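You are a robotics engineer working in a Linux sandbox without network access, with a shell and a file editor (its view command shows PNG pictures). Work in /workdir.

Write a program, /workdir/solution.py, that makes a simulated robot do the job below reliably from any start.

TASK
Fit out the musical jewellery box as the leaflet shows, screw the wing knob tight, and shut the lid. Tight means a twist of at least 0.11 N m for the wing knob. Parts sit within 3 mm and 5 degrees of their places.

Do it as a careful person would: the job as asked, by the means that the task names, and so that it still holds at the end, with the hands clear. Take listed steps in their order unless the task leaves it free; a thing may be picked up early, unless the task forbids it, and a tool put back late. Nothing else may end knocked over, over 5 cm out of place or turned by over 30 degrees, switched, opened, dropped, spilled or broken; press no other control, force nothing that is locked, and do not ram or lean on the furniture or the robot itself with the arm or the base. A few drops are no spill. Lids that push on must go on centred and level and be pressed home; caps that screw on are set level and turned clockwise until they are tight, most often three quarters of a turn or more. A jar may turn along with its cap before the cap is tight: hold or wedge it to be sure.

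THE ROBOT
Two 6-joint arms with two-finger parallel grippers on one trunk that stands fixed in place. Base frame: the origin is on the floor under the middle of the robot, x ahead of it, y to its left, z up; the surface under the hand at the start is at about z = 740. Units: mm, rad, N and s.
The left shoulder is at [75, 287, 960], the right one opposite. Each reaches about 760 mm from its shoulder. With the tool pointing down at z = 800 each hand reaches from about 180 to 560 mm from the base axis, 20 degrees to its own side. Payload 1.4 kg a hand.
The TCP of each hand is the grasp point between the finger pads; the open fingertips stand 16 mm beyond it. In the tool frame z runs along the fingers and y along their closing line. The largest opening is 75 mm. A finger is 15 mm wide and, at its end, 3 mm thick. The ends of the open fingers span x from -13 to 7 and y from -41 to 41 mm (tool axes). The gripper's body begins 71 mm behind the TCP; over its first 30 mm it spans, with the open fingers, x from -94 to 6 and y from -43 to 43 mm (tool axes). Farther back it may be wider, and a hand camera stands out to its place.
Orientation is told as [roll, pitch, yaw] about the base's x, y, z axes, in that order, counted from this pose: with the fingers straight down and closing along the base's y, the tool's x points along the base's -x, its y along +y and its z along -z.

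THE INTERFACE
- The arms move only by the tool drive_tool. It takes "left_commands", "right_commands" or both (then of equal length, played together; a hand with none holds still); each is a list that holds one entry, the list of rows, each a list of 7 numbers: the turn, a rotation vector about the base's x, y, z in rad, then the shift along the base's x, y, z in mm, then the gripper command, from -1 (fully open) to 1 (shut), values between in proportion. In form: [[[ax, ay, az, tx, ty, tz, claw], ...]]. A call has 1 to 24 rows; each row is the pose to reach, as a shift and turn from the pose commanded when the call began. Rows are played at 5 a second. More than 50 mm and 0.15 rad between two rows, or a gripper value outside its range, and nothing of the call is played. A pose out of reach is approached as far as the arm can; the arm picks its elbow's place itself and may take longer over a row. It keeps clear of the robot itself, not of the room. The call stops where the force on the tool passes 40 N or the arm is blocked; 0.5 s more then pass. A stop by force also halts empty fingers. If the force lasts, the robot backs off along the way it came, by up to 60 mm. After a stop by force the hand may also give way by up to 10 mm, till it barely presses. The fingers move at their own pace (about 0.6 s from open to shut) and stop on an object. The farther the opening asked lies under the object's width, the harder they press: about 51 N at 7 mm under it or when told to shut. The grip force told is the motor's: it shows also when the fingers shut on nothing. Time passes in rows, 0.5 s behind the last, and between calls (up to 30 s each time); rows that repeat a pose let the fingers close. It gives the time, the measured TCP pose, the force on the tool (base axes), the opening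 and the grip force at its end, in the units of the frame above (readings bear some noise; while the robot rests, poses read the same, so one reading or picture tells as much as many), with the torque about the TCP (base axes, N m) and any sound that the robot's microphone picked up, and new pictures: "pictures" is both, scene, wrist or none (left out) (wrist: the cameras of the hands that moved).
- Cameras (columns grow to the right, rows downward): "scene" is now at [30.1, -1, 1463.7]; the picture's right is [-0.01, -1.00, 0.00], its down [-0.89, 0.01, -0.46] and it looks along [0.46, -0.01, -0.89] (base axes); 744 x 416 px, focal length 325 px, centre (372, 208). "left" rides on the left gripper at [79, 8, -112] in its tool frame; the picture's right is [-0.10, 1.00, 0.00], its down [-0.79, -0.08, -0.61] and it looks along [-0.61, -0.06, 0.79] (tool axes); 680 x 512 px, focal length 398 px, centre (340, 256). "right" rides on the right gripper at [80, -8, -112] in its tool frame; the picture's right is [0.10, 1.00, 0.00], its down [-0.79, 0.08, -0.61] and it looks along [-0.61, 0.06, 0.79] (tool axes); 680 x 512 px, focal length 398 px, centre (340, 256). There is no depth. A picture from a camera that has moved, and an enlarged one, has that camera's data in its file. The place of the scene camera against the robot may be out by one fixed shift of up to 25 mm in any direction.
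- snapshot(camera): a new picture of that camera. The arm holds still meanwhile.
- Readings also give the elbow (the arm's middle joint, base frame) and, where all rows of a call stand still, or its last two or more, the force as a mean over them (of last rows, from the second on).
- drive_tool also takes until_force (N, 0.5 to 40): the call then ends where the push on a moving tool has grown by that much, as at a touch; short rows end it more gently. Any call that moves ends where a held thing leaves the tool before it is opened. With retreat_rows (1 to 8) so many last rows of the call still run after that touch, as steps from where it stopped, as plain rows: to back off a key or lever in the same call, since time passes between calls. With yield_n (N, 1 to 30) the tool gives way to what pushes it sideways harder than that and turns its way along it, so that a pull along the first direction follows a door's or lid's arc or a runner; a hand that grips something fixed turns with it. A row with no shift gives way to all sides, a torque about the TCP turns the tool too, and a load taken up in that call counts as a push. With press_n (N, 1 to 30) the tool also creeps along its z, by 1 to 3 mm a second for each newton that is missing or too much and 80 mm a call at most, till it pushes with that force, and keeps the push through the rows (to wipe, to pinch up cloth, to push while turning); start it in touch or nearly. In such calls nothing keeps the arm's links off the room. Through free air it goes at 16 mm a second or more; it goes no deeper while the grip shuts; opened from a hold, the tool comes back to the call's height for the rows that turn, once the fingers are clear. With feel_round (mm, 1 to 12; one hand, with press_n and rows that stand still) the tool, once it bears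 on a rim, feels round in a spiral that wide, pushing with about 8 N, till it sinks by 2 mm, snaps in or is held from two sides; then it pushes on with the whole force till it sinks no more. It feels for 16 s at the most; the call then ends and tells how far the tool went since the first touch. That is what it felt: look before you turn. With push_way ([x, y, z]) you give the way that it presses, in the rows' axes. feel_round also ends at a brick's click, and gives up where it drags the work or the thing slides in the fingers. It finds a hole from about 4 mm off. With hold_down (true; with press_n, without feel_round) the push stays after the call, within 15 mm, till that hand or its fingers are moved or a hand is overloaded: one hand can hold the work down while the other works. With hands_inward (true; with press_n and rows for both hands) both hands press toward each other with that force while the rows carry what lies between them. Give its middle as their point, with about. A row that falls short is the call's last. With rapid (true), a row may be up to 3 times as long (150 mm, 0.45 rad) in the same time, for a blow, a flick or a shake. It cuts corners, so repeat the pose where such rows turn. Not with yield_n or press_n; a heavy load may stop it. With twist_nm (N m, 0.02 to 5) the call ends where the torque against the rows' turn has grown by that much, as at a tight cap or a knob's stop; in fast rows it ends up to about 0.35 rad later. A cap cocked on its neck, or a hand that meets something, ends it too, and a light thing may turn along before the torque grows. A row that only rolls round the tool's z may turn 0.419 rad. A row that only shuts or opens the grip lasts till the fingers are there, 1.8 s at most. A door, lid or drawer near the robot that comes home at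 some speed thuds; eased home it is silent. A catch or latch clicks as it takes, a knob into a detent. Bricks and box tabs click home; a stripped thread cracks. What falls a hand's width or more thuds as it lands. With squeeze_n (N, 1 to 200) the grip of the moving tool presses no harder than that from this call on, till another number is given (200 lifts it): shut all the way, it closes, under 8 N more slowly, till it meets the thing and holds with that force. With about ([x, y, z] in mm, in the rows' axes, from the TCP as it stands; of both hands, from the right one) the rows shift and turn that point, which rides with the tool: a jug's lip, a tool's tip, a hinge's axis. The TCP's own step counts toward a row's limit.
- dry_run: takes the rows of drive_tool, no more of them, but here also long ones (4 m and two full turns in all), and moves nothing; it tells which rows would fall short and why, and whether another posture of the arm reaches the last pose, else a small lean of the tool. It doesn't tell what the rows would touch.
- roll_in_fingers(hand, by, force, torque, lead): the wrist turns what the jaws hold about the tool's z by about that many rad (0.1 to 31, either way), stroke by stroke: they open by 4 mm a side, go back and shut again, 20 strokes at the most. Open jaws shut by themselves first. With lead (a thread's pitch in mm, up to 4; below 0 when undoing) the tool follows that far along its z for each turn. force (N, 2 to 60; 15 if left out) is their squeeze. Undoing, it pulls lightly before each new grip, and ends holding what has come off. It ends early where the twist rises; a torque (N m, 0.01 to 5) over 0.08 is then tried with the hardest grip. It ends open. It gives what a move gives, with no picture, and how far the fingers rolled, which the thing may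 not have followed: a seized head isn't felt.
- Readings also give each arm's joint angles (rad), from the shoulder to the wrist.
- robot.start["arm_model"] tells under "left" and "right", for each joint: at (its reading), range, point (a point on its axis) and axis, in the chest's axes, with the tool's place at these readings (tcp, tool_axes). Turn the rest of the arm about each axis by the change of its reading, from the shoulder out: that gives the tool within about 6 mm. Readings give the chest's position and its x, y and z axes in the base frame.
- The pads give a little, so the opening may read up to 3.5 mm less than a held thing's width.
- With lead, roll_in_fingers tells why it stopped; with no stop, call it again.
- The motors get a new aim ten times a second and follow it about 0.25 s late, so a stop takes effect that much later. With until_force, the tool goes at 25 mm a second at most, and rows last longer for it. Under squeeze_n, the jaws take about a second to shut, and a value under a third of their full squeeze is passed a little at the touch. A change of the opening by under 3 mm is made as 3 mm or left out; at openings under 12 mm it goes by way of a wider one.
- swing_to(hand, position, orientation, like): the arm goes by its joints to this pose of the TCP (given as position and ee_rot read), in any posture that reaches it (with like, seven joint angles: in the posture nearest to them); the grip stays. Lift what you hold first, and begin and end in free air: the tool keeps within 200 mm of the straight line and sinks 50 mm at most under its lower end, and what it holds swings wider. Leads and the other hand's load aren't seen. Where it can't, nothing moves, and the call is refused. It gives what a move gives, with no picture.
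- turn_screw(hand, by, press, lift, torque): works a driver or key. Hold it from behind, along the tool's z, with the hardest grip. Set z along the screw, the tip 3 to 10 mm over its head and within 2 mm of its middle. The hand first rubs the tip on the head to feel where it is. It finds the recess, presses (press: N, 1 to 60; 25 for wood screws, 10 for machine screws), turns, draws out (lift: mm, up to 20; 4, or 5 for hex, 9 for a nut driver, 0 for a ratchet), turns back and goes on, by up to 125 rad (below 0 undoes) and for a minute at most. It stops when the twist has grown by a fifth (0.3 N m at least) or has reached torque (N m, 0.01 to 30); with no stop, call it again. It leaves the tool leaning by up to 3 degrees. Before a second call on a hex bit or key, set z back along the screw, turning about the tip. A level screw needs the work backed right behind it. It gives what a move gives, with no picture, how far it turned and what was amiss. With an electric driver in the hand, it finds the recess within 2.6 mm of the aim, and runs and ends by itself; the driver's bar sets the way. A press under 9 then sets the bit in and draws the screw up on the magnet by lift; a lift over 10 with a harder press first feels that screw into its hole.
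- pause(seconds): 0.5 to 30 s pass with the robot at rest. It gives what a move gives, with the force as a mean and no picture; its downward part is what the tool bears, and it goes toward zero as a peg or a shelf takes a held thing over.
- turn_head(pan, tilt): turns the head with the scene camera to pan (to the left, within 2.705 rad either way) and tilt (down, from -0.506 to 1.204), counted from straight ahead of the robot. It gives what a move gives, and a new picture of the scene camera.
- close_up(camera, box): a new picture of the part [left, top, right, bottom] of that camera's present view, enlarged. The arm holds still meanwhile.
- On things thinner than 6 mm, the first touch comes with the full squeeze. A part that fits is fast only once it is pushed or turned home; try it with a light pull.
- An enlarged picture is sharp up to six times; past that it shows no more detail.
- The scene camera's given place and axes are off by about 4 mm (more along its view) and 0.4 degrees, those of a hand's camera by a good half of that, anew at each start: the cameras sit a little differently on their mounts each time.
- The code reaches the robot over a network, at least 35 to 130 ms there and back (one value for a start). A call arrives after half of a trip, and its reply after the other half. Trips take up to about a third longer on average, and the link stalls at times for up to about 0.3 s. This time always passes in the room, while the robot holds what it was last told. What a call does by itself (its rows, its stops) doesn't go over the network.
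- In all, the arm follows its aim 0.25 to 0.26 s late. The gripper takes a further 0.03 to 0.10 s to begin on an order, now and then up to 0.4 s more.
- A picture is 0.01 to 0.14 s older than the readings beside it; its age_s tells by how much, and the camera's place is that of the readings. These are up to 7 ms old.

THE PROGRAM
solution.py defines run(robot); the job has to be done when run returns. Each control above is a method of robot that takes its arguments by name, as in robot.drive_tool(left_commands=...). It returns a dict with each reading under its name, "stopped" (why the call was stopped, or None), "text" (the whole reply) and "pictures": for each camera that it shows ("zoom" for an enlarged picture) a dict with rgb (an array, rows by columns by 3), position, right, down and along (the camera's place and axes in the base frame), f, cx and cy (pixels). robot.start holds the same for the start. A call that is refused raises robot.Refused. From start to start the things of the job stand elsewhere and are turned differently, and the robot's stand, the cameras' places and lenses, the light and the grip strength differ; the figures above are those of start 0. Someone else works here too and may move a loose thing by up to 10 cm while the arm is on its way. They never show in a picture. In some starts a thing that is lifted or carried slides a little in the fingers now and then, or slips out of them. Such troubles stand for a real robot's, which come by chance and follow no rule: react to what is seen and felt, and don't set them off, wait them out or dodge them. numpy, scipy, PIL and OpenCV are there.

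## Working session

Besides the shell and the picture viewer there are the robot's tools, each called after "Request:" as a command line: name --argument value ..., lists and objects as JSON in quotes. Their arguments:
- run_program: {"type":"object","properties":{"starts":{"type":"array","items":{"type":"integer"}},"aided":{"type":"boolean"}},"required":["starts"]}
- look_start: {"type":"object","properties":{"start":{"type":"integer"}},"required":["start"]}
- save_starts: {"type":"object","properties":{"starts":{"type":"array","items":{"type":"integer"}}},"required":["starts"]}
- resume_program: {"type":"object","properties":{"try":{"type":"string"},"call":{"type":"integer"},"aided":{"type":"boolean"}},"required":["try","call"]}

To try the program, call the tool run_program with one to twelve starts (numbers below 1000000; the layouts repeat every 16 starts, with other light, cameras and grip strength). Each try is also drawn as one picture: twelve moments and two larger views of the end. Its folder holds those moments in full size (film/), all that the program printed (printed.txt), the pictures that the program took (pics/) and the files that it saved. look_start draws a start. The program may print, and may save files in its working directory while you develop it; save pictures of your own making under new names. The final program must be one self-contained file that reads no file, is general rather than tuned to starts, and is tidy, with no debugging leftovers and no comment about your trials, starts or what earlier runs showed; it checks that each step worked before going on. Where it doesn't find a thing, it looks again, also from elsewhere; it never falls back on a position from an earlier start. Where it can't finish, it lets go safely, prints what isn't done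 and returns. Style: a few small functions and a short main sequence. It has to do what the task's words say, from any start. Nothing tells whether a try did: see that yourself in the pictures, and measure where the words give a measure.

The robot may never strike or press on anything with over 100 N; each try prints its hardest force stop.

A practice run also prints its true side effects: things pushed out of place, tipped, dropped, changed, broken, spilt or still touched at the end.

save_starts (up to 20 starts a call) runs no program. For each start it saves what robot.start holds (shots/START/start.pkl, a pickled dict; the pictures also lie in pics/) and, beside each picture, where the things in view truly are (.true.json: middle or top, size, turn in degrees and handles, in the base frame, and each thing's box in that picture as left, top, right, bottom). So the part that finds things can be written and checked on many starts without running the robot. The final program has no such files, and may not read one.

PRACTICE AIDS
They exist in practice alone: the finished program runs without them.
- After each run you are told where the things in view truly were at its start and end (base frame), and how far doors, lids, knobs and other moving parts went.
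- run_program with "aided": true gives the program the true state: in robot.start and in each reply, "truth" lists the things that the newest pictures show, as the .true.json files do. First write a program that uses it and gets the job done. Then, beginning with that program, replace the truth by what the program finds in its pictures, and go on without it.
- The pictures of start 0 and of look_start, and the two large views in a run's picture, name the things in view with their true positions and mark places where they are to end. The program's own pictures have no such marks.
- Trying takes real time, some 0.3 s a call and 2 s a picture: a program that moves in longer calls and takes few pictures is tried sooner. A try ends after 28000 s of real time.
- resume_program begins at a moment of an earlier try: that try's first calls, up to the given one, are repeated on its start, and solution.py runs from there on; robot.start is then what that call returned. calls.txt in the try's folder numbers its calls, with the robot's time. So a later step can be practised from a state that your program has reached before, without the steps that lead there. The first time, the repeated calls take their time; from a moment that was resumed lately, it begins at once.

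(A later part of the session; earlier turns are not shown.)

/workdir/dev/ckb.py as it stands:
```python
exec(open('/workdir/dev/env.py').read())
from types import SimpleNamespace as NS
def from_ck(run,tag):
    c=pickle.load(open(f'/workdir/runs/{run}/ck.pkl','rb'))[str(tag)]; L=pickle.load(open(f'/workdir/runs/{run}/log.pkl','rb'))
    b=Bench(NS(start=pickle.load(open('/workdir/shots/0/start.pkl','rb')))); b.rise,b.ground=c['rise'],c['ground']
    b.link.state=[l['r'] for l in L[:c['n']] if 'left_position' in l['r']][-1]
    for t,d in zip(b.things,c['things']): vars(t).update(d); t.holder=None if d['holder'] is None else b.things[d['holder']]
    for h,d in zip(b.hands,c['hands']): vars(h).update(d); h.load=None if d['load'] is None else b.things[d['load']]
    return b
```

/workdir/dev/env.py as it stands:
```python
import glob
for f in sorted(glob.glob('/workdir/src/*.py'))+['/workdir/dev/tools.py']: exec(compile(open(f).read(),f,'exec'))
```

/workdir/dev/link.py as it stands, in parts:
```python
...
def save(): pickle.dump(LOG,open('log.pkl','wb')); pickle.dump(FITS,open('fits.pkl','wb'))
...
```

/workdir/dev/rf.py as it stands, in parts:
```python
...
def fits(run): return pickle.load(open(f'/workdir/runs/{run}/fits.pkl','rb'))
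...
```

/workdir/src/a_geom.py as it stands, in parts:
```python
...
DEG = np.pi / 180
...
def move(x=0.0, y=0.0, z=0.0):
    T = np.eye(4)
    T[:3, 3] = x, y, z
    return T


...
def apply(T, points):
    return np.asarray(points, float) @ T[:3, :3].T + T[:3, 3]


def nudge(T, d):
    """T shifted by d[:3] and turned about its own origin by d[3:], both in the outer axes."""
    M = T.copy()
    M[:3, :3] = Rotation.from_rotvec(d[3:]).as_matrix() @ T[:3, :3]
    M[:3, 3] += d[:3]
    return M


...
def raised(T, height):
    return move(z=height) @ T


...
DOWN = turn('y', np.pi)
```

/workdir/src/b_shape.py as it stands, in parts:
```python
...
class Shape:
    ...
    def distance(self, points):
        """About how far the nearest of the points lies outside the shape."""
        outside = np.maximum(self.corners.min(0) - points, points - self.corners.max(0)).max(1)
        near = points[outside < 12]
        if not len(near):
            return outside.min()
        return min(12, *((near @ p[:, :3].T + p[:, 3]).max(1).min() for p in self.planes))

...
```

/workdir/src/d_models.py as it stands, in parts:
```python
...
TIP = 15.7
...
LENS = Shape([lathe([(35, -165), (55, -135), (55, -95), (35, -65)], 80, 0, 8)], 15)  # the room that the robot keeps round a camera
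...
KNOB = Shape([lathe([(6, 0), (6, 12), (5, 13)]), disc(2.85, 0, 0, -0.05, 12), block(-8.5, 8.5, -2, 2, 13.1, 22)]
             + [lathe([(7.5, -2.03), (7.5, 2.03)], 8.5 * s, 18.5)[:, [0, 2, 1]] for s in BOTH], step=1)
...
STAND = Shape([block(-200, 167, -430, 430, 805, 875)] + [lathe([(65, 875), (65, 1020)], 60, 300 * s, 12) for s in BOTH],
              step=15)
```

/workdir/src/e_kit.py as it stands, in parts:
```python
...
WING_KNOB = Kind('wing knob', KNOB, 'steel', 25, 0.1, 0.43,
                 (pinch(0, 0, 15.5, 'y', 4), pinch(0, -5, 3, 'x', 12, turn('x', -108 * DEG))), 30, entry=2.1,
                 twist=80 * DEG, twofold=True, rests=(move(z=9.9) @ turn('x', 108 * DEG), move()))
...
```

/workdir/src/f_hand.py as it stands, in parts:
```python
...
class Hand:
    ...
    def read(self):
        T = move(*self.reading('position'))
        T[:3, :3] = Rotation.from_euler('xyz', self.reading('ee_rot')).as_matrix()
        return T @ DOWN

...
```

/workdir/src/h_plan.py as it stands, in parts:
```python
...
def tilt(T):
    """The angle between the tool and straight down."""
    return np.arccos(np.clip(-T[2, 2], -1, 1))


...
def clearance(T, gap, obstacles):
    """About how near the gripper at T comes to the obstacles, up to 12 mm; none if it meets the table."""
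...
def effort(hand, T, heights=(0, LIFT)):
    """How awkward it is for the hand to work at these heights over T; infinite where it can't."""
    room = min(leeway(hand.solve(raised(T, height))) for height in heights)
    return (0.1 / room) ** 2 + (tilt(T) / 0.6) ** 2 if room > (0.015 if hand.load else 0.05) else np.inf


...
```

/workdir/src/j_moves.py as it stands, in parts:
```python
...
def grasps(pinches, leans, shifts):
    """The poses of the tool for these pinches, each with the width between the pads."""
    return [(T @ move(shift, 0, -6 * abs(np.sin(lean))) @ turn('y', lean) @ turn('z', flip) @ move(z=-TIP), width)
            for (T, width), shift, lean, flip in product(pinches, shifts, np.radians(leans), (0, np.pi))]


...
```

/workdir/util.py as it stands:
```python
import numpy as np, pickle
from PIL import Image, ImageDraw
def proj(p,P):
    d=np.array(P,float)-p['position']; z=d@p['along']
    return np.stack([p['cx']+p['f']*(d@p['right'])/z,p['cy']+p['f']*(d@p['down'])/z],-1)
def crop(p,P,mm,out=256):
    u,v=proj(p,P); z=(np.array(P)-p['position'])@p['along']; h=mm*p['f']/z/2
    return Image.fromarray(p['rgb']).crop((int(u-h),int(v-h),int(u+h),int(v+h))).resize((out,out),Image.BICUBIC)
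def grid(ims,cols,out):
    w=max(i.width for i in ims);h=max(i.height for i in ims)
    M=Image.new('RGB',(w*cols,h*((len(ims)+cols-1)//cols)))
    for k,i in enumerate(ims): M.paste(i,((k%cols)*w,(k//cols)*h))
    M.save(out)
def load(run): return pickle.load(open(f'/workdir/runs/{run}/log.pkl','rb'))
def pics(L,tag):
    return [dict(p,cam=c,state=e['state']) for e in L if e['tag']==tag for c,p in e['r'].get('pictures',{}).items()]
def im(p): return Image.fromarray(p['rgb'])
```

```bash
cd /workdir; cat > /tmp/lag.py <<'E'
import re,sys,glob,pickle,numpy as np
for run in sorted(glob.glob('/workdir/runs/04[56]*')):
    L=pickle.load(open(run+'/log.pkl','rb')); step=''; line=''
    for l in open(run+'/notes.txt'):
        w=l.split()
        if len(w)>2 and w[2]=='STEP':
            if 'pk' in line: print(line[:230])
            step=w[-1]; line=run[-2:]+' '+step+' '
        if len(w)>2 and 'divider' not in step and int(w[0])<=len(L):
          n=re.findall(r'-?\d+\.\d+',l)
          if w[2]=='peck':
            c=L[int(w[0])-1]; side='left' if 'left_commands' in c['kw'] else 'right'
            line+=' pk%s/%.2f/%.0f'%(n[8],np.hypot(*c['r'][side+'_torque'][:2]),c['r'][side+'_contact_force'][2])
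          elif w[2]=='down': line+=' dn%s'%n[-4]
          elif w[2]=='proud': line+=' pr%s'%n[0][:-1]
          elif w[2]=='TROUBLE': line+=' T!'
    if 'pk' in line: print(line[:230])
E
python3 /tmp/lag.py | sort -k2,2 -s
```

```text
64 cover  pk-6.9/0.04/1 dn4.9 pr2.4
65 cover  pk-9.2/0.04/2 dn2.6 pr3.4 pr3.6 pr3.3
69 cover  T! T! pk-8.5/0.05/2 dn3.3 pr1.0
72 cover  pk-8.1/0.04/1 dn3.4 pr0.8
77 cover  pk9.9/0.09/7 pk9.8/0.08/8 pk9.9/0.03/8 pk9.9/0.21/7 pk10.0/0.23/6 pk8.8/0.16/6 pk8.9/0.21/6 pk9.0/0.18/5 pk9.1/0.14/6 pk9.1/0.18/6 pk8.8/0.16/6 pk8.5/0.09/6 pk9.0/0.13/6 pk8.7/0.14/6 pk8.6/0.14/6 pk8.8/0.20/5 pk8.5/0.12/
64 knob  T! pk-2.6/0.01/4 pk-2.0/0.07/4 pk4.0/0.17/6 pk-0.5/0.11/5 pk-0.1/0.11/4 pk0.0/0.23/5 pk0.1/0.25/4 pk0.2/0.21/4 pk-0.4/0.09/5 pk-0.1/0.18/4 pk-0.2/0.22/5 pk-0.1/0.18/5 pk-0.1/0.15/4 pk-0.2/0.19/5 pk-0.3/0.15/6 pk0.1/0.15/4
65 knob  pk-0.2/0.08/6 pk-0.1/0.05/5 pk-0.2/0.04/6 pk-0.3/0.09/6 pk-2.1/0.18/5 pr-0.8
69 knob  T! T! T! pk-0.5/0.11/8 pk-1.4/0.06/6 pr0.8
64 movement  pk-9.9/0.03/1 dn0.4 pr3.5
65 movement  pk-9.4/0.04/0 dn0.9 pr1.5
67 movement  T! pk-10.3/0.10/3 dn0.7 pr0.5
69 movement  pk-10.3/0.02/2 dn0.4 pr1.6
72 movement  pk-9.7/0.02/0 dn0.3 pr0.8
77 movement  pk-10.1/0.11/3 dn0.9 pr0.7
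52 pad  T! T! T! pk-3.9/0.06/2 dn8.6 pr0.6
54 pad  pk-3.8/0.06/2 dn9.2 pr-0.9
59 pad  pk-3.1/0.05/3 pk-3.9/0.09/3 dn9.4 pr-0.5
63 pad  pk-7.7/0.05/1 dn10.0 pr-0.3
65 pad  pk-10.0/0.01/2 dn9.0 pr0.1
52 pillow  pk-3.7/0.05/3 dn9.9 pr1.8
52 pillow  pk-7.1/0.08/2 dn14.2 dn2.8 pr1.3
54 pillow  pk-8.1/0.06/0 dn12.6 pr0.3
54 pillow  pk-9.4/0.06/2 dn6.0 pr1.8
59 pillow  pk-4.0/0.08/3 dn8.3 pr0.6
59 pillow  pk-7.5/0.02/1 dn8.6 pr-0.1
63 pillow  pk-7.4/0.04/1 dn12.0 pr0.6
63 pillow  pk-9.0/0.02/1 dn11.4 pr0.7
65 pillow  pk-9.2/0.03/1 dn9.6 pr2.3
65 pillow  pk-10.1/0.03/1 dn9.2 pr1.7
52 roll  pk-8.7/0.03/1 dn8.9 pr1.0
52 roll  pk-8.8/0.03/2 dn12.4 pr-0.1
52 roll  pk-10.4/0.04/1 dn8.5 pr0.4
54 roll  pk-5.6/0.01/1 dn13.3 dn0.4 pr0.4
54 roll  pk-5.0/0.04/2 dn13.3 pr1.5
54 roll  pk1.7/0.01/3 pk-5.8/0.01/1 dn15.4 dn8.6 pr0.7
59 roll  pk-7.1/0.05/0 dn3.3 pr1.9
59 roll  pk-5.2/0.02/1 dn11.1 pr0.6
59 roll  pk0.3/0.02/5 pk-8.7/0.01/1 dn12.5 pr1.5
63 roll  pk-7.5/0.01/1 dn10.1 pr1.1
63 roll  pk-10.6/0.02/-0 dn9.2 pr0.4
63 roll  pk-8.7/0.01/-0 dn10.8 pr0.3
65 roll  pk-9.5/0.02/1 dn10.0 pr0.8
65 roll  pk-10.0/0.04/1 dn8.1 pr0.7
65 roll  pk-10.2/0.04/1 dn8.7 T! pk-0.8/0.08/6 pk-10.2/0.04/2 dn12.1 pr0.2
69 roll  T! pk-12.1/0.01/1 dn10.3 pr1.0
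```

```bash
cd /workdir; for s in 64 65; do echo == $s; awk '/STEP/{d=($0~/knob/)} d' runs/046_start$s/notes.txt | grep -v "peck\|stroke\|start \|SPY yaw" | head -48 | cut -c1-150; done
```

```text
== 64
275 425s STEP screw on the wing knob
275 425s way wing knob 12.16 [('left', 0, 12, 32, 0), ('right', 20, 4, 20, 0)]
279 452s sight wing knob 0.44 [-6.8 -1.0 -4.0 -0.1 -0.1 0.6]
281 454s sight wing knob 0.59 [-0.0 -2.0 -0.6 -0.0 0.0 -0.2]
287 462s seize 0.00 12
287 462s TROUBLE the fingers missed the wing knob
288 462s TRUTH lid [] [([440.0, -55.0, 757.0], -90.0)]
301 471s survey []
305 487s learn left 0.69 [-5.3 -2.0 2.2 0.1 0.2 -0.1]
311 504s learn right 0.56 [-2.1 0.8 -2.4 -0.0 -0.1 0.0]
311 504s way wing knob 12.14 [('left', 10, 12, 32, 0), ('right', 20, 4, 20, 0)]
317 536s sight wing knob 0.66 [-2.1 1.9 -2.5 0.2 -0.2 -0.3]
319 538s sight wing knob 0.59 [0.3 0.1 0.1 0.0 0.0 0.2]
323 543s seize 11.00 12
326 547s held 0.57 [0.7 -0.1 1.1 -0.1 0.5 0.6]
326 547s way wing knob 11.76 [('left', False, 12, 0, 0), ('right', 20, 4, 20, 0)]
328 566s held 0.63 [0.5 -0.1 1.4 -0.1 0.1 0.3]
333 578s pass 0.40 [0.7 8.0 -4.1 1.1 1.0 1.1]
335 581s pass 0.36 [-0.8 2.0 0.5 0.1 0.1 0.1]
351 599s seize 3.20 4
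355 608s slid 0.45 0.46 [3.7 -0.0 0.3 0.4 0.3 0.1]
355 608s held 0.45 [3.4 -0.0 0.7 0.2 0.1 0.0]
355 608s way wing knob 3.13 [('right', False, 4, 0, 0), ('right', 20, 4, 20, 0)]
358 617s held 0.57 [3.2 0.2 0.9 0.0 -0.2 -0.1]
358 617s sight box 0.62 [0.4 -0.7 0.8 -0.3 0.0 -0.6]
361 622s held 0.56 [3.1 0.2 0.9 0.1 -0.9 -0.2]
361 622s sight box 0.60 [-0.7 -0.3 0.5 -0.0 0.0 0.2]
374 639s SPY in [(' knob', [1.0, 38.0], -150.0, [779.0, 805.0])]
376 644s slid 0.47 0.65 [-6.7 0.4 -4.7 -0.6 2.1 -0.8]
376 644s held 0.65 [0.0 0.0 0.0 0.0 0.0 0.0]
376 644s sight box 0.59 [-2.5 -0.4 -0.0 0.4 0.3 0.1]
376 644s thread 110 [1.8 -5.1 7.0 1.1 1.8 -108.8] [-6.1, -3.7, 2.3]
377 644s SPY turned [(' knob', [1.0, 37.0], 100.0, [779.0, 805.0])]
380 654s held 0.51 [-0.4 -0.2 -0.0 0.0 0.3 -0.0]
380 654s sight box 0.55 [1.9 1.6 0.6 -0.1 -0.2 -0.0]
466 752s held 0.61 [0.1 0.1 0.0 -0.0 -0.6 0.0]
466 752s sight box 0.56 [-0.8 -0.4 0.3 -0.1 -0.0 0.1]
552 848s held 0.67 [-0.1 -0.0 -0.0 -0.1 -0.4 -0.2]
552 848s sight box 0.56 [-0.7 0.1 -0.1 -0.0 -0.1 -0.0]
636 942s TROUBLE the wing knob does not go in
637 942s TRUTH lid [180.0] [([438.0, -56.0, 757.0], -90.0)]
639 944s slid 0.49 0.55 [8.1 -0.3 2.9 -0.2 -1.6 -0.2]
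639 944s held 0.49 [0.1 0.0 -0.0 -0.0 -0.4 0.0]
639 944s way wing knob 3.34 [('right', False, 4, 0, 0), ('right', 20, 4, 20, 0)]
642 949s held 0.59 [0.0 0.0 -0.0 -0.1 -0.5 -0.2]
642 949s sight box 0.55 [0.0 0.3 -0.9 0.1 0.0 -0.1]
645 954s held 0.52 [-0.1 0.1 -0.1 -0.0 -0.2 0.0]
645 954s sight box 0.54 [-0.6 0.1 -0.9 -0.1 0.2 -0.0]
== 65
260 397s STEP screw on the wing knob
260 397s way wing knob 10.27 [('left', 10, 12, 32, 0), ('right', 0, 4, 20, 0)]
265 423s sight wing knob 0.65 [-3.2 3.5 1.0 0.1 -0.2 -0.5]
267 425s sight wing knob 0.60 [-0.1 0.8 -0.4 -0.0 0.0 0.0]
273 432s seize 10.90 12
276 436s held 0.54 [-0.2 -0.0 -1.6 0.1 2.3 0.0]
276 436s way wing knob 9.81 [('left', False, 12, 0, 0), ('right', 0, 4, 20, 0)]
278 448s held 0.63 [-0.6 -0.1 -1.0 0.1 1.9 -0.0]
282 456s pass 0.36 [-6.0 8.2 2.2 -0.6 -1.6 1.1]
284 459s pass 0.36 [-0.4 0.2 0.3 0.0 -0.2 0.0]
289 465s seize 3.10 4
294 475s held 0.58 [-0.4 0.1 -0.0 0.0 1.4 0.1]
294 475s way wing knob 1.38 [('right', False, 4, 0, 0), ('right', 1, 4, 20, 0)]
298 485s held 0.53 [0.1 -0.1 -0.3 0.1 1.1 0.1]
298 485s sight box 0.59 [0.6 -2.5 -0.5 -0.2 -0.4 0.2]
301 491s held 0.59 [-0.3 0.0 0.2 -0.0 1.2 0.1]
301 491s sight box 0.60 [-0.3 0.9 -0.3 -0.1 -0.0 0.1]
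323 521s SPY in [(' knob', [0.3, 37.0], 122.0, [779.0, 805.0])]
326 530s held 0.64 [0.1 0.0 -0.0 -0.1 0.9 -0.1]
326 530s sight box 0.62 [-0.2 -0.1 1.0 0.4 0.7 -0.4]
326 530s thread 180 [-0.5 -0.3 -0.7 0.3 0.9 -179.3] [4.1, 0.4, 4.7]
327 530s SPY turned [(' knob', [-0.7, 37.0], -58.0, [778.0, 804.0])]
332 538s sight box 0.61 [-0.2 0.5 0.5 0.2 0.1 0.1]
332 538s inspect wing knob 0.57 [-0.4 -0.4 -1.0 0.6 0.0 -1.5]
332 538s proud -0.85
333 538s TRUTH wing knob [ 0.3 37.  51. ] 30 {'tilt': 0, 'foot_top_z': [778.0, 804.0]}
337 548s sight box 0.62 [0.0 -0.4 -0.5 0.1 0.1 -0.1]
339 554s sight box 0.63 [-0.8 1.4 0.6 -0.4 -0.1 0.3]
341 560s sight box 0.59 [1.4 0.6 -0.2 0.2 -0.8 0.0]
341 560s mend [-0.3 0.0 0.2 -0.1 0.8 -0.0] [0.7 -2.0 -0.8 0.4 0.8 -0.3]
342 560s sight box 0.59 [-0.5 0.0 -0.1 -0.0 0.0 -0.5]
342 560s inspect wing knob 0.58 [-0.4 -0.5 -1.0 -0.4 -0.4 -2.7]
362 595s sight box 0.59 [0.3 0.0 -0.1 0.1 0.0 0.5]
362 595s inspect wing knob 0.61 [0.2 -0.3 -0.5 -0.1 -0.6 1.5]
382 623s sight box 0.59 [-0.1 0.0 0.1 0.0 -0.1 -0.1]
382 623s inspect wing knob 0.59 [0.3 -0.3 0.2 -0.0 -0.6 -0.1]
402 652s sight box 0.60 [0.0 -0.1 -0.2 -0.0 -0.0 0.1]
402 652s inspect wing knob 0.60 [0.3 0.5 -0.2 -0.2 -0.9 0.7]
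422 679s sight box 0.60 [-0.2 -0.1 0.2 -0.0 -0.0 -0.0]
422 679s inspect wing knob 0.61 [0.3 0.1 0.2 -0.4 -1.1 -0.8]
442 712s sight box 0.61 [-0.1 -0.0 0.2 0.1 0.0 -0.0]
442 712s inspect wing knob 0.60 [0.3 0.5 -0.2 -0.2 -0.8 -1.9]
462 739s sight box 0.61 [0.4 0.0 -0.1 0.1 0.0 0.1]
462 739s inspect wing knob 0.59 [0.2 0.4 0.2 -0.1 -0.6 0.2]
482 766s sight box 0.61 [-0.4 -0.1 0.2 -0.0 0.1 -0.0]
482 766s inspect wing knob 0.62 [0.3 0.2 0.1 -0.4 -0.9 0.9]
502 794s sight box 0.60 [-0.3 0.3 -0.1 0.0 0.0 -0.3]
502 794s inspect wing knob 0.58 [0.3 0.2 0.1 0.2 -0.7 -0.3]
```

```bash
cd /workdir; grep -h " thread " runs/0[34]*/notes.txt | cut -c1-120; for s in 69 72; do echo == $s; awk '/STEP/{d=($0~/knob/)} d' runs/046_start$s/notes.txt | grep -v "peck\|stroke\|start \|SPY yaw" | head -44 | cut -c1-150; done
```

```text
355 557s thread [0.7, -0.1, 1.6] [-0.5 0.4 -2.0 0.1 0.1 0.0]
357 565s thread [3.1, 1.2, 3.8] [0.7 -1.5 -2.8 0.3 -0.1 -179.4]
372 639s thread [-0.2, -0.6, 4.1] [-0.6 -1.4 2.5 -0.2 0.1 -0.2]
374 647s thread [3.1, 2.1, 4.7] [0.4 0.4 0.0 0.4 0.3 -179.7]
358 617s thread [-0.9, -0.6, 2.0] [-0.9 1.0 -0.2 0.2 0.0 0.1]
359 622s thread [-4.9, -4.6, 2.4] [-0.3 0.2 -0.4 -0.0 0.5 -95.5]
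430 748s thread [2.2, 1.7, 5.3] [0.7 1.6 3.2 0.2 -0.1 0.0]
432 755s thread [1.8, 0.8, 6.8] [-3.0 1.8 2.5 -0.5 0.4 -179.0]
386 589s thread 0.88 [-5.3, 1.1, 2.8] [4.2 1.2 -0.4 0.8 -0.5 -95.9]
475 723s thread 3.97 [-5.1, -5.2, 2.9] [1.6 0.2 3.6 0.5 0.0 -95.5]
438 638s thread 85 [1.1 -0.9 0.7 0.5 -0.3 -84.7] [-5.3, -5.4, 1.0]
65 613s thread 85 [0.3 -0.6 0.4 0.8 -0.2 -84.4] [-6.9, -3.7, 1.4]
376 644s thread 110 [1.8 -5.1 7.0 1.1 1.8 -108.8] [-6.1, -3.7, 2.3]
326 530s thread 180 [-0.5 -0.3 -0.7 0.3 0.9 -179.3] [4.1, 0.4, 4.7]
572 906s thread 180 [-0.0 -0.6 -0.6 0.5 1.3 -179.6] [2.9, 0.7, 3.0]
== 69
403 555s STEP screw on the wing knob
403 555s way wing knob 10.08 [('left', 10, 12, 32, 0), ('right', 0, 4, 20, 0)]
409 582s sight wing knob 0.56 [4.4 0.2 -4.7 -0.1 -0.1 0.1]
411 584s sight wing knob 0.55 [-0.1 -0.9 -0.2 0.2 0.1 0.1]
415 589s seize 11.00 12
418 593s held 0.57 [0.3 -0.0 0.2 0.1 0.9 -0.2]
418 593s way wing knob 9.76 [('left', False, 12, 0, 0), ('right', 0, 4, 20, 0)]
421 610s held 0.60 [0.3 -0.1 0.2 0.1 1.3 -0.0]
425 618s pass 0.38 [-13.5 10.5 -3.1 -1.0 -2.1 1.8]
427 621s pass 0.38 [0.2 -0.0 0.3 -0.1 -0.2 0.2]
436 631s seize 10.80 4
436 631s TROUBLE the fingers missed the wing knob
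437 631s TRUTH lid [180.0] [([361.0, -155.0, 757.0], -80.0)]
441 635s held 0.58 [0.4 -0.1 0.2 0.1 1.2 -0.2]
441 635s way wing knob 9.75 [('left', False, 12, 0, 0), ('right', 0, 4, 20, 0)]
444 654s held 0.59 [0.4 -0.1 0.1 0.0 1.3 -0.0]
448 662s pass 0.38 [-11.8 10.9 -1.8 -0.9 -2.5 1.8]
450 664s pass 0.38 [0.5 -0.2 -0.2 -0.1 -0.2 0.1]
457 672s seize 10.80 4
457 672s TROUBLE the fingers missed the wing knob
458 672s TRUTH lid [180.0] [([361.0, -155.0, 757.0], -80.0)]
462 676s held 0.60 [0.4 -0.1 0.3 0.1 1.2 -0.2]
462 676s way wing knob 9.75 [('left', False, 12, 0, 0), ('right', 0, 4, 20, 0)]
465 694s held 0.61 [0.5 -0.1 -0.0 0.1 0.8 -0.0]
469 702s pass 0.39 [-11.6 13.0 -4.6 -0.6 -2.3 1.6]
471 704s pass 0.38 [-0.1 -0.5 0.3 -0.1 -0.2 0.2]
478 712s seize 10.80 4
478 712s TROUBLE the fingers missed the wing knob
479 712s TRUTH lid [180.0] [([361.0, -155.0, 757.0], -80.0)]
483 716s held 0.57 [0.5 -0.0 0.0 0.1 0.6 -0.2]
502 742s survey []
506 770s learn left 0.69 [-0.3 -0.3 4.9 -0.1 0.1 -0.0]
511 786s learn right 0.59 [-12.3 4.4 -0.6 -0.2 0.2 -0.1]
511 786s way wing knob 10.04 [('left', 8, 12, 32, 0), ('right', 0, 4, 20, 0)]
517 810s sight wing knob 0.57 [4.2 0.2 -4.4 -0.1 -0.3 -0.8]
519 812s sight wing knob 0.52 [0.4 -0.3 0.2 -0.0 -0.0 -0.0]
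526 820s seize 11.00 12
529 824s held 0.61 [-0.6 -0.1 -0.2 -0.0 0.6 -0.1]
529 824s way wing knob 9.76 [('left', False, 12, 0, 0), ('right', 0, 4, 20, 0)]
531 836s held 0.58 [-0.7 -0.2 -0.1 0.1 0.8 -0.1]
535 844s pass 0.35 [-3.4 3.0 2.5 -0.5 0.7 -0.4]
537 847s pass 0.33 [0.2 0.1 -0.3 0.1 -0.1 -0.2]
543 854s seize 3.30 4
547 863s held 0.70 [-1.5 0.0 -0.1 0.0 0.5 0.1]
== 72
229 375s STEP screw on the wing knob
241 385s survey ['wing knob']
245 402s learn left 0.70 [-13.9 1.7 0.3 -0.5 -0.3 -0.2]
251 420s learn right 0.65 [-4.4 2.9 -0.9 0.2 -0.2 0.1]
255 434s scan left [361. 487.] ['wing knob']
258 446s scan right [ 509. -319.] ['wing knob']
261 458s scan left [250. 260.] ['wing knob']
264 472s scan right [ 250. -260.] ['wing knob']
266 479s scan right [ 501. -206.] ['wing knob']
269 489s scan left [250. 340.] ['wing knob']
271 497s scan left [318. 253.] ['wing knob']
273 504s scan left [357. 481.] ['wing knob']
275 511s scan left [230. 294.] ['wing knob']
278 522s scan right [ 250. -340.] ['wing knob']
281 533s scan left [430. 260.] ['wing knob']
284 547s scan right [ 430. -260.] ['wing knob']
286 554s scan right [ 515. -322.] ['wing knob']
289 565s scan left [430. 340.] ['wing knob']
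291 572s scan left [419. 512.] ['wing knob']
294 584s scan right [ 430. -340.] ['wing knob']
296 590s scan right [ 509. -298.] ['wing knob']
299 602s scan left [450. 300.] ['wing knob']
301 608s scan left [384. 113.] ['wing knob']
304 621s scan right [ 450. -300.] ['wing knob']
304 621s TROUBLE no wing knob is to be seen
305 621s TRUTH lid [] [([273.0, -67.0, 757.0], -70.0)]
317 632s survey ['wing knob']
321 648s learn left 0.68 [-0.6 -0.2 -0.1 0.1 0.0 0.0]
327 665s learn right 0.66 [-0.1 -0.2 0.2 -0.1 0.1 0.1]
339 676s survey ['wing knob']
343 692s learn left 0.68 [0.7 0.1 0.0 -0.1 -0.1 0.1]
349 710s learn right 0.65 [0.1 -0.1 0.0 0.1 -0.0 -0.0]
351 716s scan right [ 509. -295.] ['wing knob']
354 726s scan left [361. 487.] ['wing knob']
356 733s scan left [422. 508.] ['wing knob']
359 745s scan right [ 526. -268.] ['wing knob']
362 757s scan left [250. 260.] ['wing knob']
365 770s scan right [ 250. -260.] ['wing knob']
367 777s scan right [ 500. -233.] ['wing knob']
370 787s scan left [250. 340.] ['wing knob']
372 794s scan left [356. 488.] ['wing knob']
374 800s scan left [319. 251.] ['wing knob']
376 806s scan left [229. 293.] ['wing knob']
379 816s scan right [ 250. -340.] ['wing knob']
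```

```bash
cd /workdir; cat dev/fh.py; ls runs/046_start72/ | grep -c fit; grep -n " pass " runs/04[2-6]*/notes.txt | cut -c1-100
```

```text
import sys,glob,pickle
sys.path.insert(0,'/workdir')
from util import *
run=sys.argv[1]; w=int(sys.argv[2]); box=tuple(map(int,sys.argv[3].split(','))); ims=[]
for a in sys.argv[4:]:
    n,k=(a.split(':')+['0'])[:2]
    f=sorted(glob.glob(f'/workdir/runs/{run}/fit{int(n):03d}_*.jpg'),key=lambda f:int(f.split('_')[-1][:-4]))[int(k)]
    i=Image.open(f).crop(box); i=i.resize((w,w*i.height//i.width),Image.LANCZOS); ImageDraw.Draw(i).text((3,3),a,fill=(255,255,0)); ims.append(i)
grid(ims,min(len(ims),1400//w),'/tmp/a.png')
96
runs/042_start36/notes.txt:127:303 471s pass 0.43 [-2.4 11.1 -2.5 -1.5 -0.1 1.5]
runs/042_start36/notes.txt:128:305 474s pass 0.40 [0.3 0.7 0.8 -0.2 -0.2 0.1]
runs/042_start43/notes.txt:136:373 544s pass 0.38 [11.7 3.1 -2.9 1.1 -0.1 0.0]
runs/042_start43/notes.txt:137:375 547s pass 0.39 [1.1 0.2 0.5 0.1 0.1 -0.1]
runs/043_start43/notes.txt:10:20 544s pass 0.40 [11.7 3.0 -2.7 0.9 0.2 0.3]
runs/043_start43/notes.txt:11:22 547s pass 0.37 [1.9 -0.5 -0.5 0.1 0.1 -0.2]
runs/045_start52/notes.txt:156:355 583s pass 0.26 [-3.5 2.4 -1.4 -1.7 0.2 -0.3]
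runs/045_start52/notes.txt:171:373 624s pass 0.23 [-1.6 0.6 -0.1 -0.7 -0.2 -1.4]
runs/046_start64/notes.txt:138:333 578s pass 0.40 [0.7 8.0 -4.1 1.1 1.0 1.1]
runs/046_start64/notes.txt:139:335 581s pass 0.36 [-0.8 2.0 0.5 0.1 0.1 0.1]
runs/046_start65/notes.txt:136:282 456s pass 0.36 [-6.0 8.2 2.2 -0.6 -1.6 1.1]
runs/046_start65/notes.txt:137:284 459s pass 0.36 [-0.4 0.2 0.3 0.0 -0.2 0.0]
runs/046_start69/notes.txt:161:425 618s pass 0.38 [-13.5 10.5 -3.1 -1.0 -2.1 1.8]
runs/046_start69/notes.txt:162:427 621s pass 0.38 [0.2 -0.0 0.3 -0.1 -0.2 0.2]
runs/046_start69/notes.txt:169:448 662s pass 0.38 [-11.8 10.9 -1.8 -0.9 -2.5 1.8]
runs/046_start69/notes.txt:170:450 664s pass 0.38 [0.5 -0.2 -0.2 -0.1 -0.2 0.1]
runs/046_start69/notes.txt:177:469 702s pass 0.39 [-11.6 13.0 -4.6 -0.6 -2.3 1.6]
runs/046_start69/notes.txt:178:471 704s pass 0.38 [-0.1 -0.5 0.3 -0.1 -0.2 0.2]
runs/046_start69/notes.txt:193:535 844s pass 0.35 [-3.4 3.0 2.5 -0.5 0.7 -0.4]
runs/046_start69/notes.txt:194:537 847s pass 0.33 [0.2 0.1 -0.3 0.1 -0.1 -0.2]
runs/046_start72/notes.txt:268:701 1763s pass 0.30 [-4.3 -3.8 -0.7 -1.0 1.6 1.8]
```

```bash
cd /workdir; python3 dev/fh.py 046_start69 460 170,130,510,420 425 427 535; cp /tmp/a.png /tmp/b.png; python3 dev/fh.py 046_start72 460 170,130,510,420 701; python3 - <<'E'
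from PIL import Image
a,b=Image.open('/tmp/b.png'),Image.open('/tmp/a.png'); c=Image.new('RGB',(a.width,a.height*2)); c.paste(a,(0,0)); c.paste(b,(0,a.height)); c.save('/tmp/a.png')
E
python3 dev/fh.py 045_start52 460 170,130,510,420 355 >/dev/null 2>&1 && true
```

```text
(no output)
```

```bash
cd /workdir; cp /tmp/a.png /tmp/c.png; python3 dev/fh.py 046_start72 460 170,130,510,420 701; python3 - <<'E'
from PIL import Image
a,b,d=Image.open('/tmp/b.png'),Image.open('/tmp/a.png'),Image.open('/tmp/c.png'); c=Image.new('RGB',(a.width,a.height*2)); c.paste(a,(0,0)); c.paste(b,(0,a.height)); c.paste(d,(470,a.height)); c.save('/tmp/a.png')
E
```

```text
(no output)
```

View /tmp/a.png

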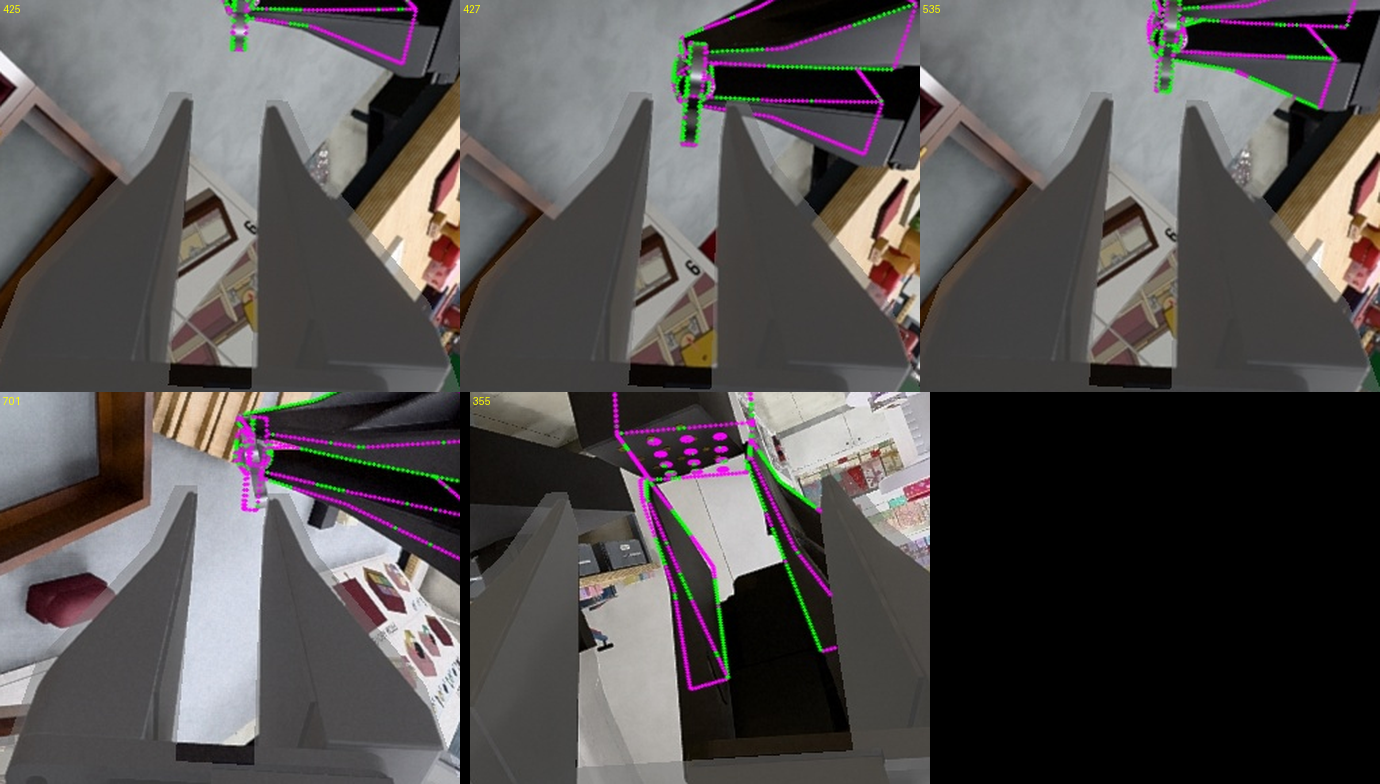

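```bash
cd /workdir; grep -n -B3 "TROUBLE.*body" runs/046_start69/notes.txt | cut -c1-210 | head -24; grep -n "way\|TROUBLE\|seize" runs/046_start72/notes.txt | tail -14 | cut -c1-200; grep -l "robot's body" runs/0[34]*/notes.txt
```

```text
123-341 473s way cover 4.45 [('right', 30, 62, 75, 0), ('right', 30, 62, 75, 3)]
124-345 482s sight cover 0.76 [-10.4 8.0 3.6 0.4 -0.1 -0.5]
125-347 484s sight cover 0.70 [-3.2 0.9 0.2 0.0 -0.0 0.3]
126:349 486s TROUBLE a move was cut short: row 1 (row 1: the arm would meet the robot's body; short by 9.0 mm and 0.0 rad)
--
128-352 490s way cover 4.46 [('right', 30, 62, 75, 0), ('right', 30, 62, 75, 3)]
129-356 494s sight cover 0.75 [0.3 0.1 -0.2 -0.0 0.1 0.1]
130-358 496s sight cover 0.71 [0.2 -0.2 0.2 0.1 0.0 -0.0]
131:360 499s TROUBLE a move was cut short: row 1 (row 1: the arm would meet the robot's body; short by 3.0 mm and 0.0 rad)
--
313-900 1412s CHECKPOINT 7 900
314-900 1412s STEP fit the ring roll
315-900 1412s way ring roll 6.93 [('right', 20, 20.7, 40.7, 0), ('right', 20, 20.7, 36.7, 0)]
316:902 1436s TROUBLE a move was cut short: row 15 (row 15: the arm would meet the robot's body; short by 6.0 mm and 0.035 rad)
317-903 1436s TRUTH lid [] [([358.0, -157.0, 757.0], -79.0)]
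318-906 1439s way ring roll 6.93 [('right', 20, 20.7, 40.7, 0), ('right', 20, 20.7, 36.7, 0)]
319:908 1457s TROUBLE a move was cut short: row 4 (row 4: the arm would meet the robot's body; short by 4.0 mm and 0.0 rad)
320-909 1457s TRUTH lid [] [([358.0, -157.0, 757.0], -79.0)]
321-912 1461s way ring roll 6.93 [('right', 20, 20.7, 40.7, 0), ('right', 20, 20.7, 36.7, 0)]
322:914 1478s TROUBLE a move was cut short: row 4 (row 4: the arm would meet the robot's body; short by 4.0 mm and 0.0 rad)
323-915 1478s TRUTH lid [] [([358.0, -157.0, 757.0], -79.0)]
324-918 1482s way ring roll 6.93 [('right', 20, 20.7, 40.7, 0), ('right', 20, 20.7, 36.7, 0)]
325:920 1500s TROUBLE a move was cut short: row 5 (row 5: the arm would meet the robot's body; short by 9.0 mm and 0.0 rad)
326-921 1500s TRUTH lid [] [([358.0, -157.0, 757.0], -79.0)]
230:594 1468s way wing knob inf None
231:594 1468s way wing knob inf None
232:594 1468s way wing knob inf None
233:594 1468s TROUBLE no hand can move the wing knob
250:663 1651s way wing knob inf None
251:663 1651s way wing knob inf None
252:663 1651s way wing knob 11.14 [('left', 0, 12, 36, 0), ('right', 5, 4, 20, 0)]
255:672 1693s TROUBLE a move was cut short: row 1 (row 1: the arm would meet the robot's body; short by 10.0 mm and 0.052 rad)
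258:682 1704s way wing knob inf None
259:682 1704s way wing knob inf None
260:682 1704s way wing knob 11.15 [('left', 0, 12, 36, 0), ('right', 5, 4, 20, 0)]
263:692 1733s seize 10.50 12
265:695 1737s way wing knob 9.82 [('left', False, 12, 0, 0), ('right', 0, 4, 20, 0)]
269:701 1763s TROUBLE the wing knob is not to be seen in the left hand
runs/035_start8/notes.txt
runs/046_start69/notes.txt
runs/046_start72/notes.txt
```

```bash
cd /workdir; cat > /tmp/body.py <<'E'
exec(open('/workdir/dev/env.py').read())
import re
def rd(r,side):
    T = move(*r[side+'_position']); T[:3, :3] = Rotation.from_euler('xyz', r[side+'_ee_rot']).as_matrix(); return T@DOWN
for run in ('035_start8','046_start69','046_start72'):
    L=pickle.load(open(f'/workdir/runs/{run}/log.pkl','rb'))
    for i,l in enumerate(L):
        k=[k for k in l['r'] if 'out of reach' in k]
        if k and 'body' in str(l['r'][k[0]]):
            side='left' if 'left_commands' in l['kw'] else 'right'; T=rd(l['r'],side); g=l['r'][side+'_finger_gap']
            cam=apply(T,(80,0,-115)); wr=apply(T,(-44,0,-166))
            print(run,i+1,len(l['kw'][side+'_commands'][0]),side,T[:3,3].round(),'tilt %.0f'%(tilt(T)/DEG),'cam',cam.round(),'wrist',wr.round(),'gap',g,'cl %.1f lens %.1f'%(clearance(T,g,[(STAND,move())]),STAND.distance(apply(T,LENS.points))),l['r'][k[0]][-40:])
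E
python3 /tmp/body.py
```

```text
035_start8 60 12 left [319.  76. 848.] tilt 55 cam [189.  23. 850.] wrist [218.  34. 980.] gap 24.0 cl -21.0 lens -31.3 bot's body; short by 5.0 mm and 0.0 rad)
035_start8 63 9 left [319.  75. 851.] tilt 55 cam [189.  22. 851.] wrist [216.  33. 982.] gap 36.0 cl -20.9 lens -31.2 's body; short by 12.0 mm and 0.035 rad)
035_start8 66 9 left [319.  75. 853.] tilt 55 cam [190.  21. 853.] wrist [216.  32. 984.] gap 48.0 cl -20.6 lens -30.7 's body; short by 15.0 mm and 0.035 rad)
035_start8 69 9 left [319.  74. 853.] tilt 55 cam [190.  21. 853.] wrist [216.  32. 984.] gap 60.0 cl -20.6 lens -30.5 's body; short by 16.0 mm and 0.035 rad)
035_start8 71 9 left [319.  74. 853.] tilt 55 cam [190.  21. 853.] wrist [216.  32. 984.] gap 60.0 cl -20.6 lens -30.5 's body; short by 14.0 mm and 0.035 rad)
035_start8 73 9 left [319.  74. 853.] tilt 55 cam [189.  20. 853.] wrist [216.  32. 984.] gap 60.0 cl -20.8 lens -30.6 's body; short by 15.0 mm and 0.035 rad)
035_start8 75 9 left [319.  74. 853.] tilt 55 cam [189.  20. 853.] wrist [216.  32. 984.] gap 60.0 cl -20.8 lens -30.6 's body; short by 14.0 mm and 0.035 rad)
035_start8 77 9 left [319.  74. 854.] tilt 55 cam [190.  20. 853.] wrist [216.  32. 984.] gap 60.0 cl -20.7 lens -30.5 's body; short by 15.0 mm and 0.035 rad)
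035_start8 79 9 left [319.  74. 854.] tilt 55 cam [189.  20. 853.] wrist [216.  32. 984.] gap 60.0 cl -20.7 lens -30.5 's body; short by 15.0 mm and 0.035 rad)
035_start8 81 9 left [319.  74. 854.] tilt 55 cam [190.  20. 854.] wrist [216.  32. 985.] gap 60.0 cl -20.7 lens -30.5 's body; short by 15.0 mm and 0.035 rad)
035_start8 83 9 left [319.  74. 854.] tilt 55 cam [190.  20. 854.] wrist [216.  31. 985.] gap 60.0 cl -20.7 lens -30.5 's body; short by 14.0 mm and 0.035 rad)
035_start8 85 9 left [319.  74. 854.] tilt 55 cam [190.  20. 854.] wrist [216.  32. 985.] gap 60.0 cl -20.6 lens -30.4 's body; short by 14.0 mm and 0.035 rad)
046_start69 349 2 right [233. 212. 770.] tilt 27 cam [230.  88. 836.] wrist [234. 175. 938.] gap 74.8 cl 2.0 lens 8.5 bot's body; short by 9.0 mm and 0.0 rad)
046_start69 360 2 right [230. 212. 760.] tilt 27 cam [229.  88. 826.] wrist [234. 176. 928.] gap 74.8 cl 0.3 lens 7.2 bot's body; short by 3.0 mm and 0.0 rad)
046_start69 362 10 right [228. 205. 783.] tilt 26 cam [228.  83. 852.] wrist [233. 173. 951.] gap 74.8 cl -1.0 lens 6.0 bot's body; short by 4.0 mm and 0.0 rad)
046_start69 902 16 right [ 190. -353.  843.] tilt 23 cam [ 166. -369.  980.] wrist [ 287. -313.  978.] gap 41.1 cl 3.0 lens 8.1 t's body; short by 6.0 mm and 0.035 rad)
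046_start69 908 6 right [ 187. -354.  853.] tilt 24 cam [ 165. -368.  991.] wrist [ 288. -316.  986.] gap 41.1 cl -0.1 lens 7.0 bot's body; short by 4.0 mm and 0.0 rad)
046_start69 914 6 right [ 187. -355.  855.] tilt 24 cam [ 166. -371.  992.] wrist [ 289. -317.  988.] gap 41.1 cl 0.0 lens 8.6 bot's body; short by 4.0 mm and 0.0 rad)
046_start69 920 6 right [ 188. -356.  851.] tilt 24 cam [ 166. -371.  989.] wrist [ 289. -318.  985.] gap 41.1 cl 1.2 lens 9.0 bot's body; short by 9.0 mm and 0.0 rad)
046_start69 926 6 right [ 188. -356.  852.] tilt 24 cam [ 166. -371.  990.] wrist [ 289. -318.  986.] gap 41.1 cl 1.0 lens 8.6 ot's body; short by 10.0 mm and 0.0 rad)
046_start69 932 6 right [ 188. -356.  852.] tilt 24 cam [ 166. -371.  990.] wrist [ 289. -319.  986.] gap 41.1 cl 1.0 lens 8.7 ot's body; short by 11.0 mm and 0.0 rad)
046_start72 672 2 left [195. 149. 764.] tilt 17 cam [208. 231. 876.] wrist [254. 114. 922.] gap 36.0 cl -5.4 lens -10.4 's body; short by 10.0 mm and 0.052 rad)
046_start72 677 9 left [192. 149. 802.] tilt 18 cam [207. 231. 914.] wrist [254. 113. 958.] gap 47.9 cl -3.2 lens 0.6 bot's body; short by 8.0 mm and 0.0 rad)
046_start72 678 6 left [192. 149. 802.] tilt 18 cam [207. 231. 914.] wrist [254. 113. 958.] gap 47.9 cl -3.2 lens 0.6 's body; short by 12.0 mm and 0.017 rad)
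046_start72 679 6 left [192. 149. 802.] tilt 18 cam [207. 231. 914.] wrist [254. 113. 958.] gap 47.9 cl -3.1 lens 0.7 t's body; short by 9.0 mm and 0.017 rad)
```

```bash
cd /workdir; cat > /tmp/k8.py <<'E'
exec(open('/workdir/dev/ckb.py').read())
import json
L=pickle.load(open('/workdir/runs/046_start72/log.pkl','rb'))
for l in L[660:675]:
    t=l['r'].get('truth')
    if t:
        t=t['things'] if isinstance(t,dict) else t
        k=[x for x in t if x['name']=='wing knob']
        if k: print(k[0]); break
F=pickle.load(open('/workdir/runs/046_start72/fits.pkl','rb'))
f=[f for f in F if 664<f['n']<672][-1]; P=f['out'][0]; print(P.round(2))
b=from_ck('046_start72',5); th=b.things[-1]; P=move(*np.r_[np.array(k[0]['centre'][:2])-apply(P,(0,0,13))[:2],0])@P
for h in b.hands: h.offset*=0; h.shift*=0
res=[]
for h in b.hands:
  for lean in range(-70,71,10):
    for flip in (0,np.pi):
      for s0,s1 in product((0,.25,-.25,.5,-.5),(0,.25,-.25,.4,-.4)):
        g=grasps(WING_KNOB.pinches[1:],[lean],[0])[int(flip>0)][0]
        T=P@g@move(z=TIP); T=raised(nudge(T,np.r_[0,0,0,s1*np.cross(T[:3,1],(0,0,1))+(0,0,s0)]),10*abs(s1))@move(z=-TIP)
        e=effort(h,T)
        if e<np.inf:
            c=[min(clearance(raised(T,z),30,[(STAND,move(d))])+d for d in (0,10,20,30) if d==30 or clearance(raised(T,z),30,[(STAND,move(d))])<12) for z in (0,35,70)]
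            res.append((min(c),h.side,lean,flip>0,s0,s1,round(e,1),np.round(c),round(clearance(T,30,[(KNOB,P)]),1)))
for r in sorted(res,key=lambda r:-r[0])[:25]: print(*r[1:])
print([r[1:] for r in sorted(res,key=lambda r:-r[0]) if r[4]==0 and r[5]==0][:4])
E
python3 /tmp/k8.py
```

```text
{'name': 'wing knob', 'centre': [197.0, 132.0, 746.0], 'size': [31.0, 12.0, 26.0], 'yaw': 12.0, 'tilt': 108, 'foot_top_z': [736.0, 755.0]}
[[  0.98   0.07   0.21 169.92]
 [  0.22  -0.3   -0.93 146.95]
 [ -0.     0.95  -0.31 748.71]
 [  0.     0.     0.     1.  ]]
left -30 True 0.5 -0.25 1.2 [28. 16. 13.] 2.0
right -30 True 0.5 -0.25 1.3 [28. 16. 13.] 2.0
left -40 True 0.5 0 1.6 [20. 17. 12.] -1.7
right -40 True 0.5 0 1.6 [20. 17. 12.] -1.7
left -30 True 0 -0.4 1.4 [15. 12. 12.] -0.7
left -20 True 0 -0.4 0.8 [15. 15. 12.] 0.3
left -30 True 0.25 -0.25 1.1 [15. 12. 12.] 2.5
left -20 True 0.5 -0.25 0.7 [21. 11. 12.] 1.9
right -20 True 0.5 -0.25 0.9 [21. 11. 12.] 1.9
right -40 False 0.5 0.25 1.8 [11. 15. 14.] 1.6
left -20 True 0.25 -0.25 0.6 [10. 10. 11.] 2.4
left -10 True 0.5 -0.25 0.3 [ 9. 10. 12.] 1.7
right -10 True 0.5 -0.25 0.8 [ 9. 10. 12.] 1.7
left -30 True 0.5 0 0.8 [10.  9. 12.] -1.2
right -30 True 0.5 0 1.1 [10.  9. 12.] -1.2
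right -10 False -0.25 0.4 1.4 [ 8. 12. 11.] -0.4
right -20 False -0.25 0.4 0.8 [ 6.  9. 11.] -0.7
right -40 False 0.25 0.25 1.7 [ 6. 14. 12.] 2.8
left -10 False -0.5 0.4 0.7 [ 5. 11. 11.] -1.5
right -10 False -0.5 0.4 0.7 [ 5. 11. 11.] -1.5
left 30 False -0.5 0.25 1.1 [5. 4. 9.] 0.0
left 40 True -0.5 -0.25 1.8 [ 3.  5. 11.] 1.3
left -10 True 0.25 -0.25 0.3 [ 3.  8. 10.] 2.2
right -30 False -0.25 0.4 1.1 [ 3.  4. 11.] -1.0
left 20 False -0.5 0.25 0.7 [ 2.  3. 11.] -1.1
[('left', -50, True, 0, 0, np.float64(3.7), array([-13., -14., -11.]), np.float64(-0.9)), ('right', -70, False, 0, 0, np.float64(4.2), array([-16., -14., -11.]), 0), ('left', -40, True, 0, 0, np.float64(1.5), array([-17., -17., -10.]), np.float64(-0.2)), ('right', -60, False, 0, 0, np.float64(3.1), array([-19., -15., -11.]), 0)]
```

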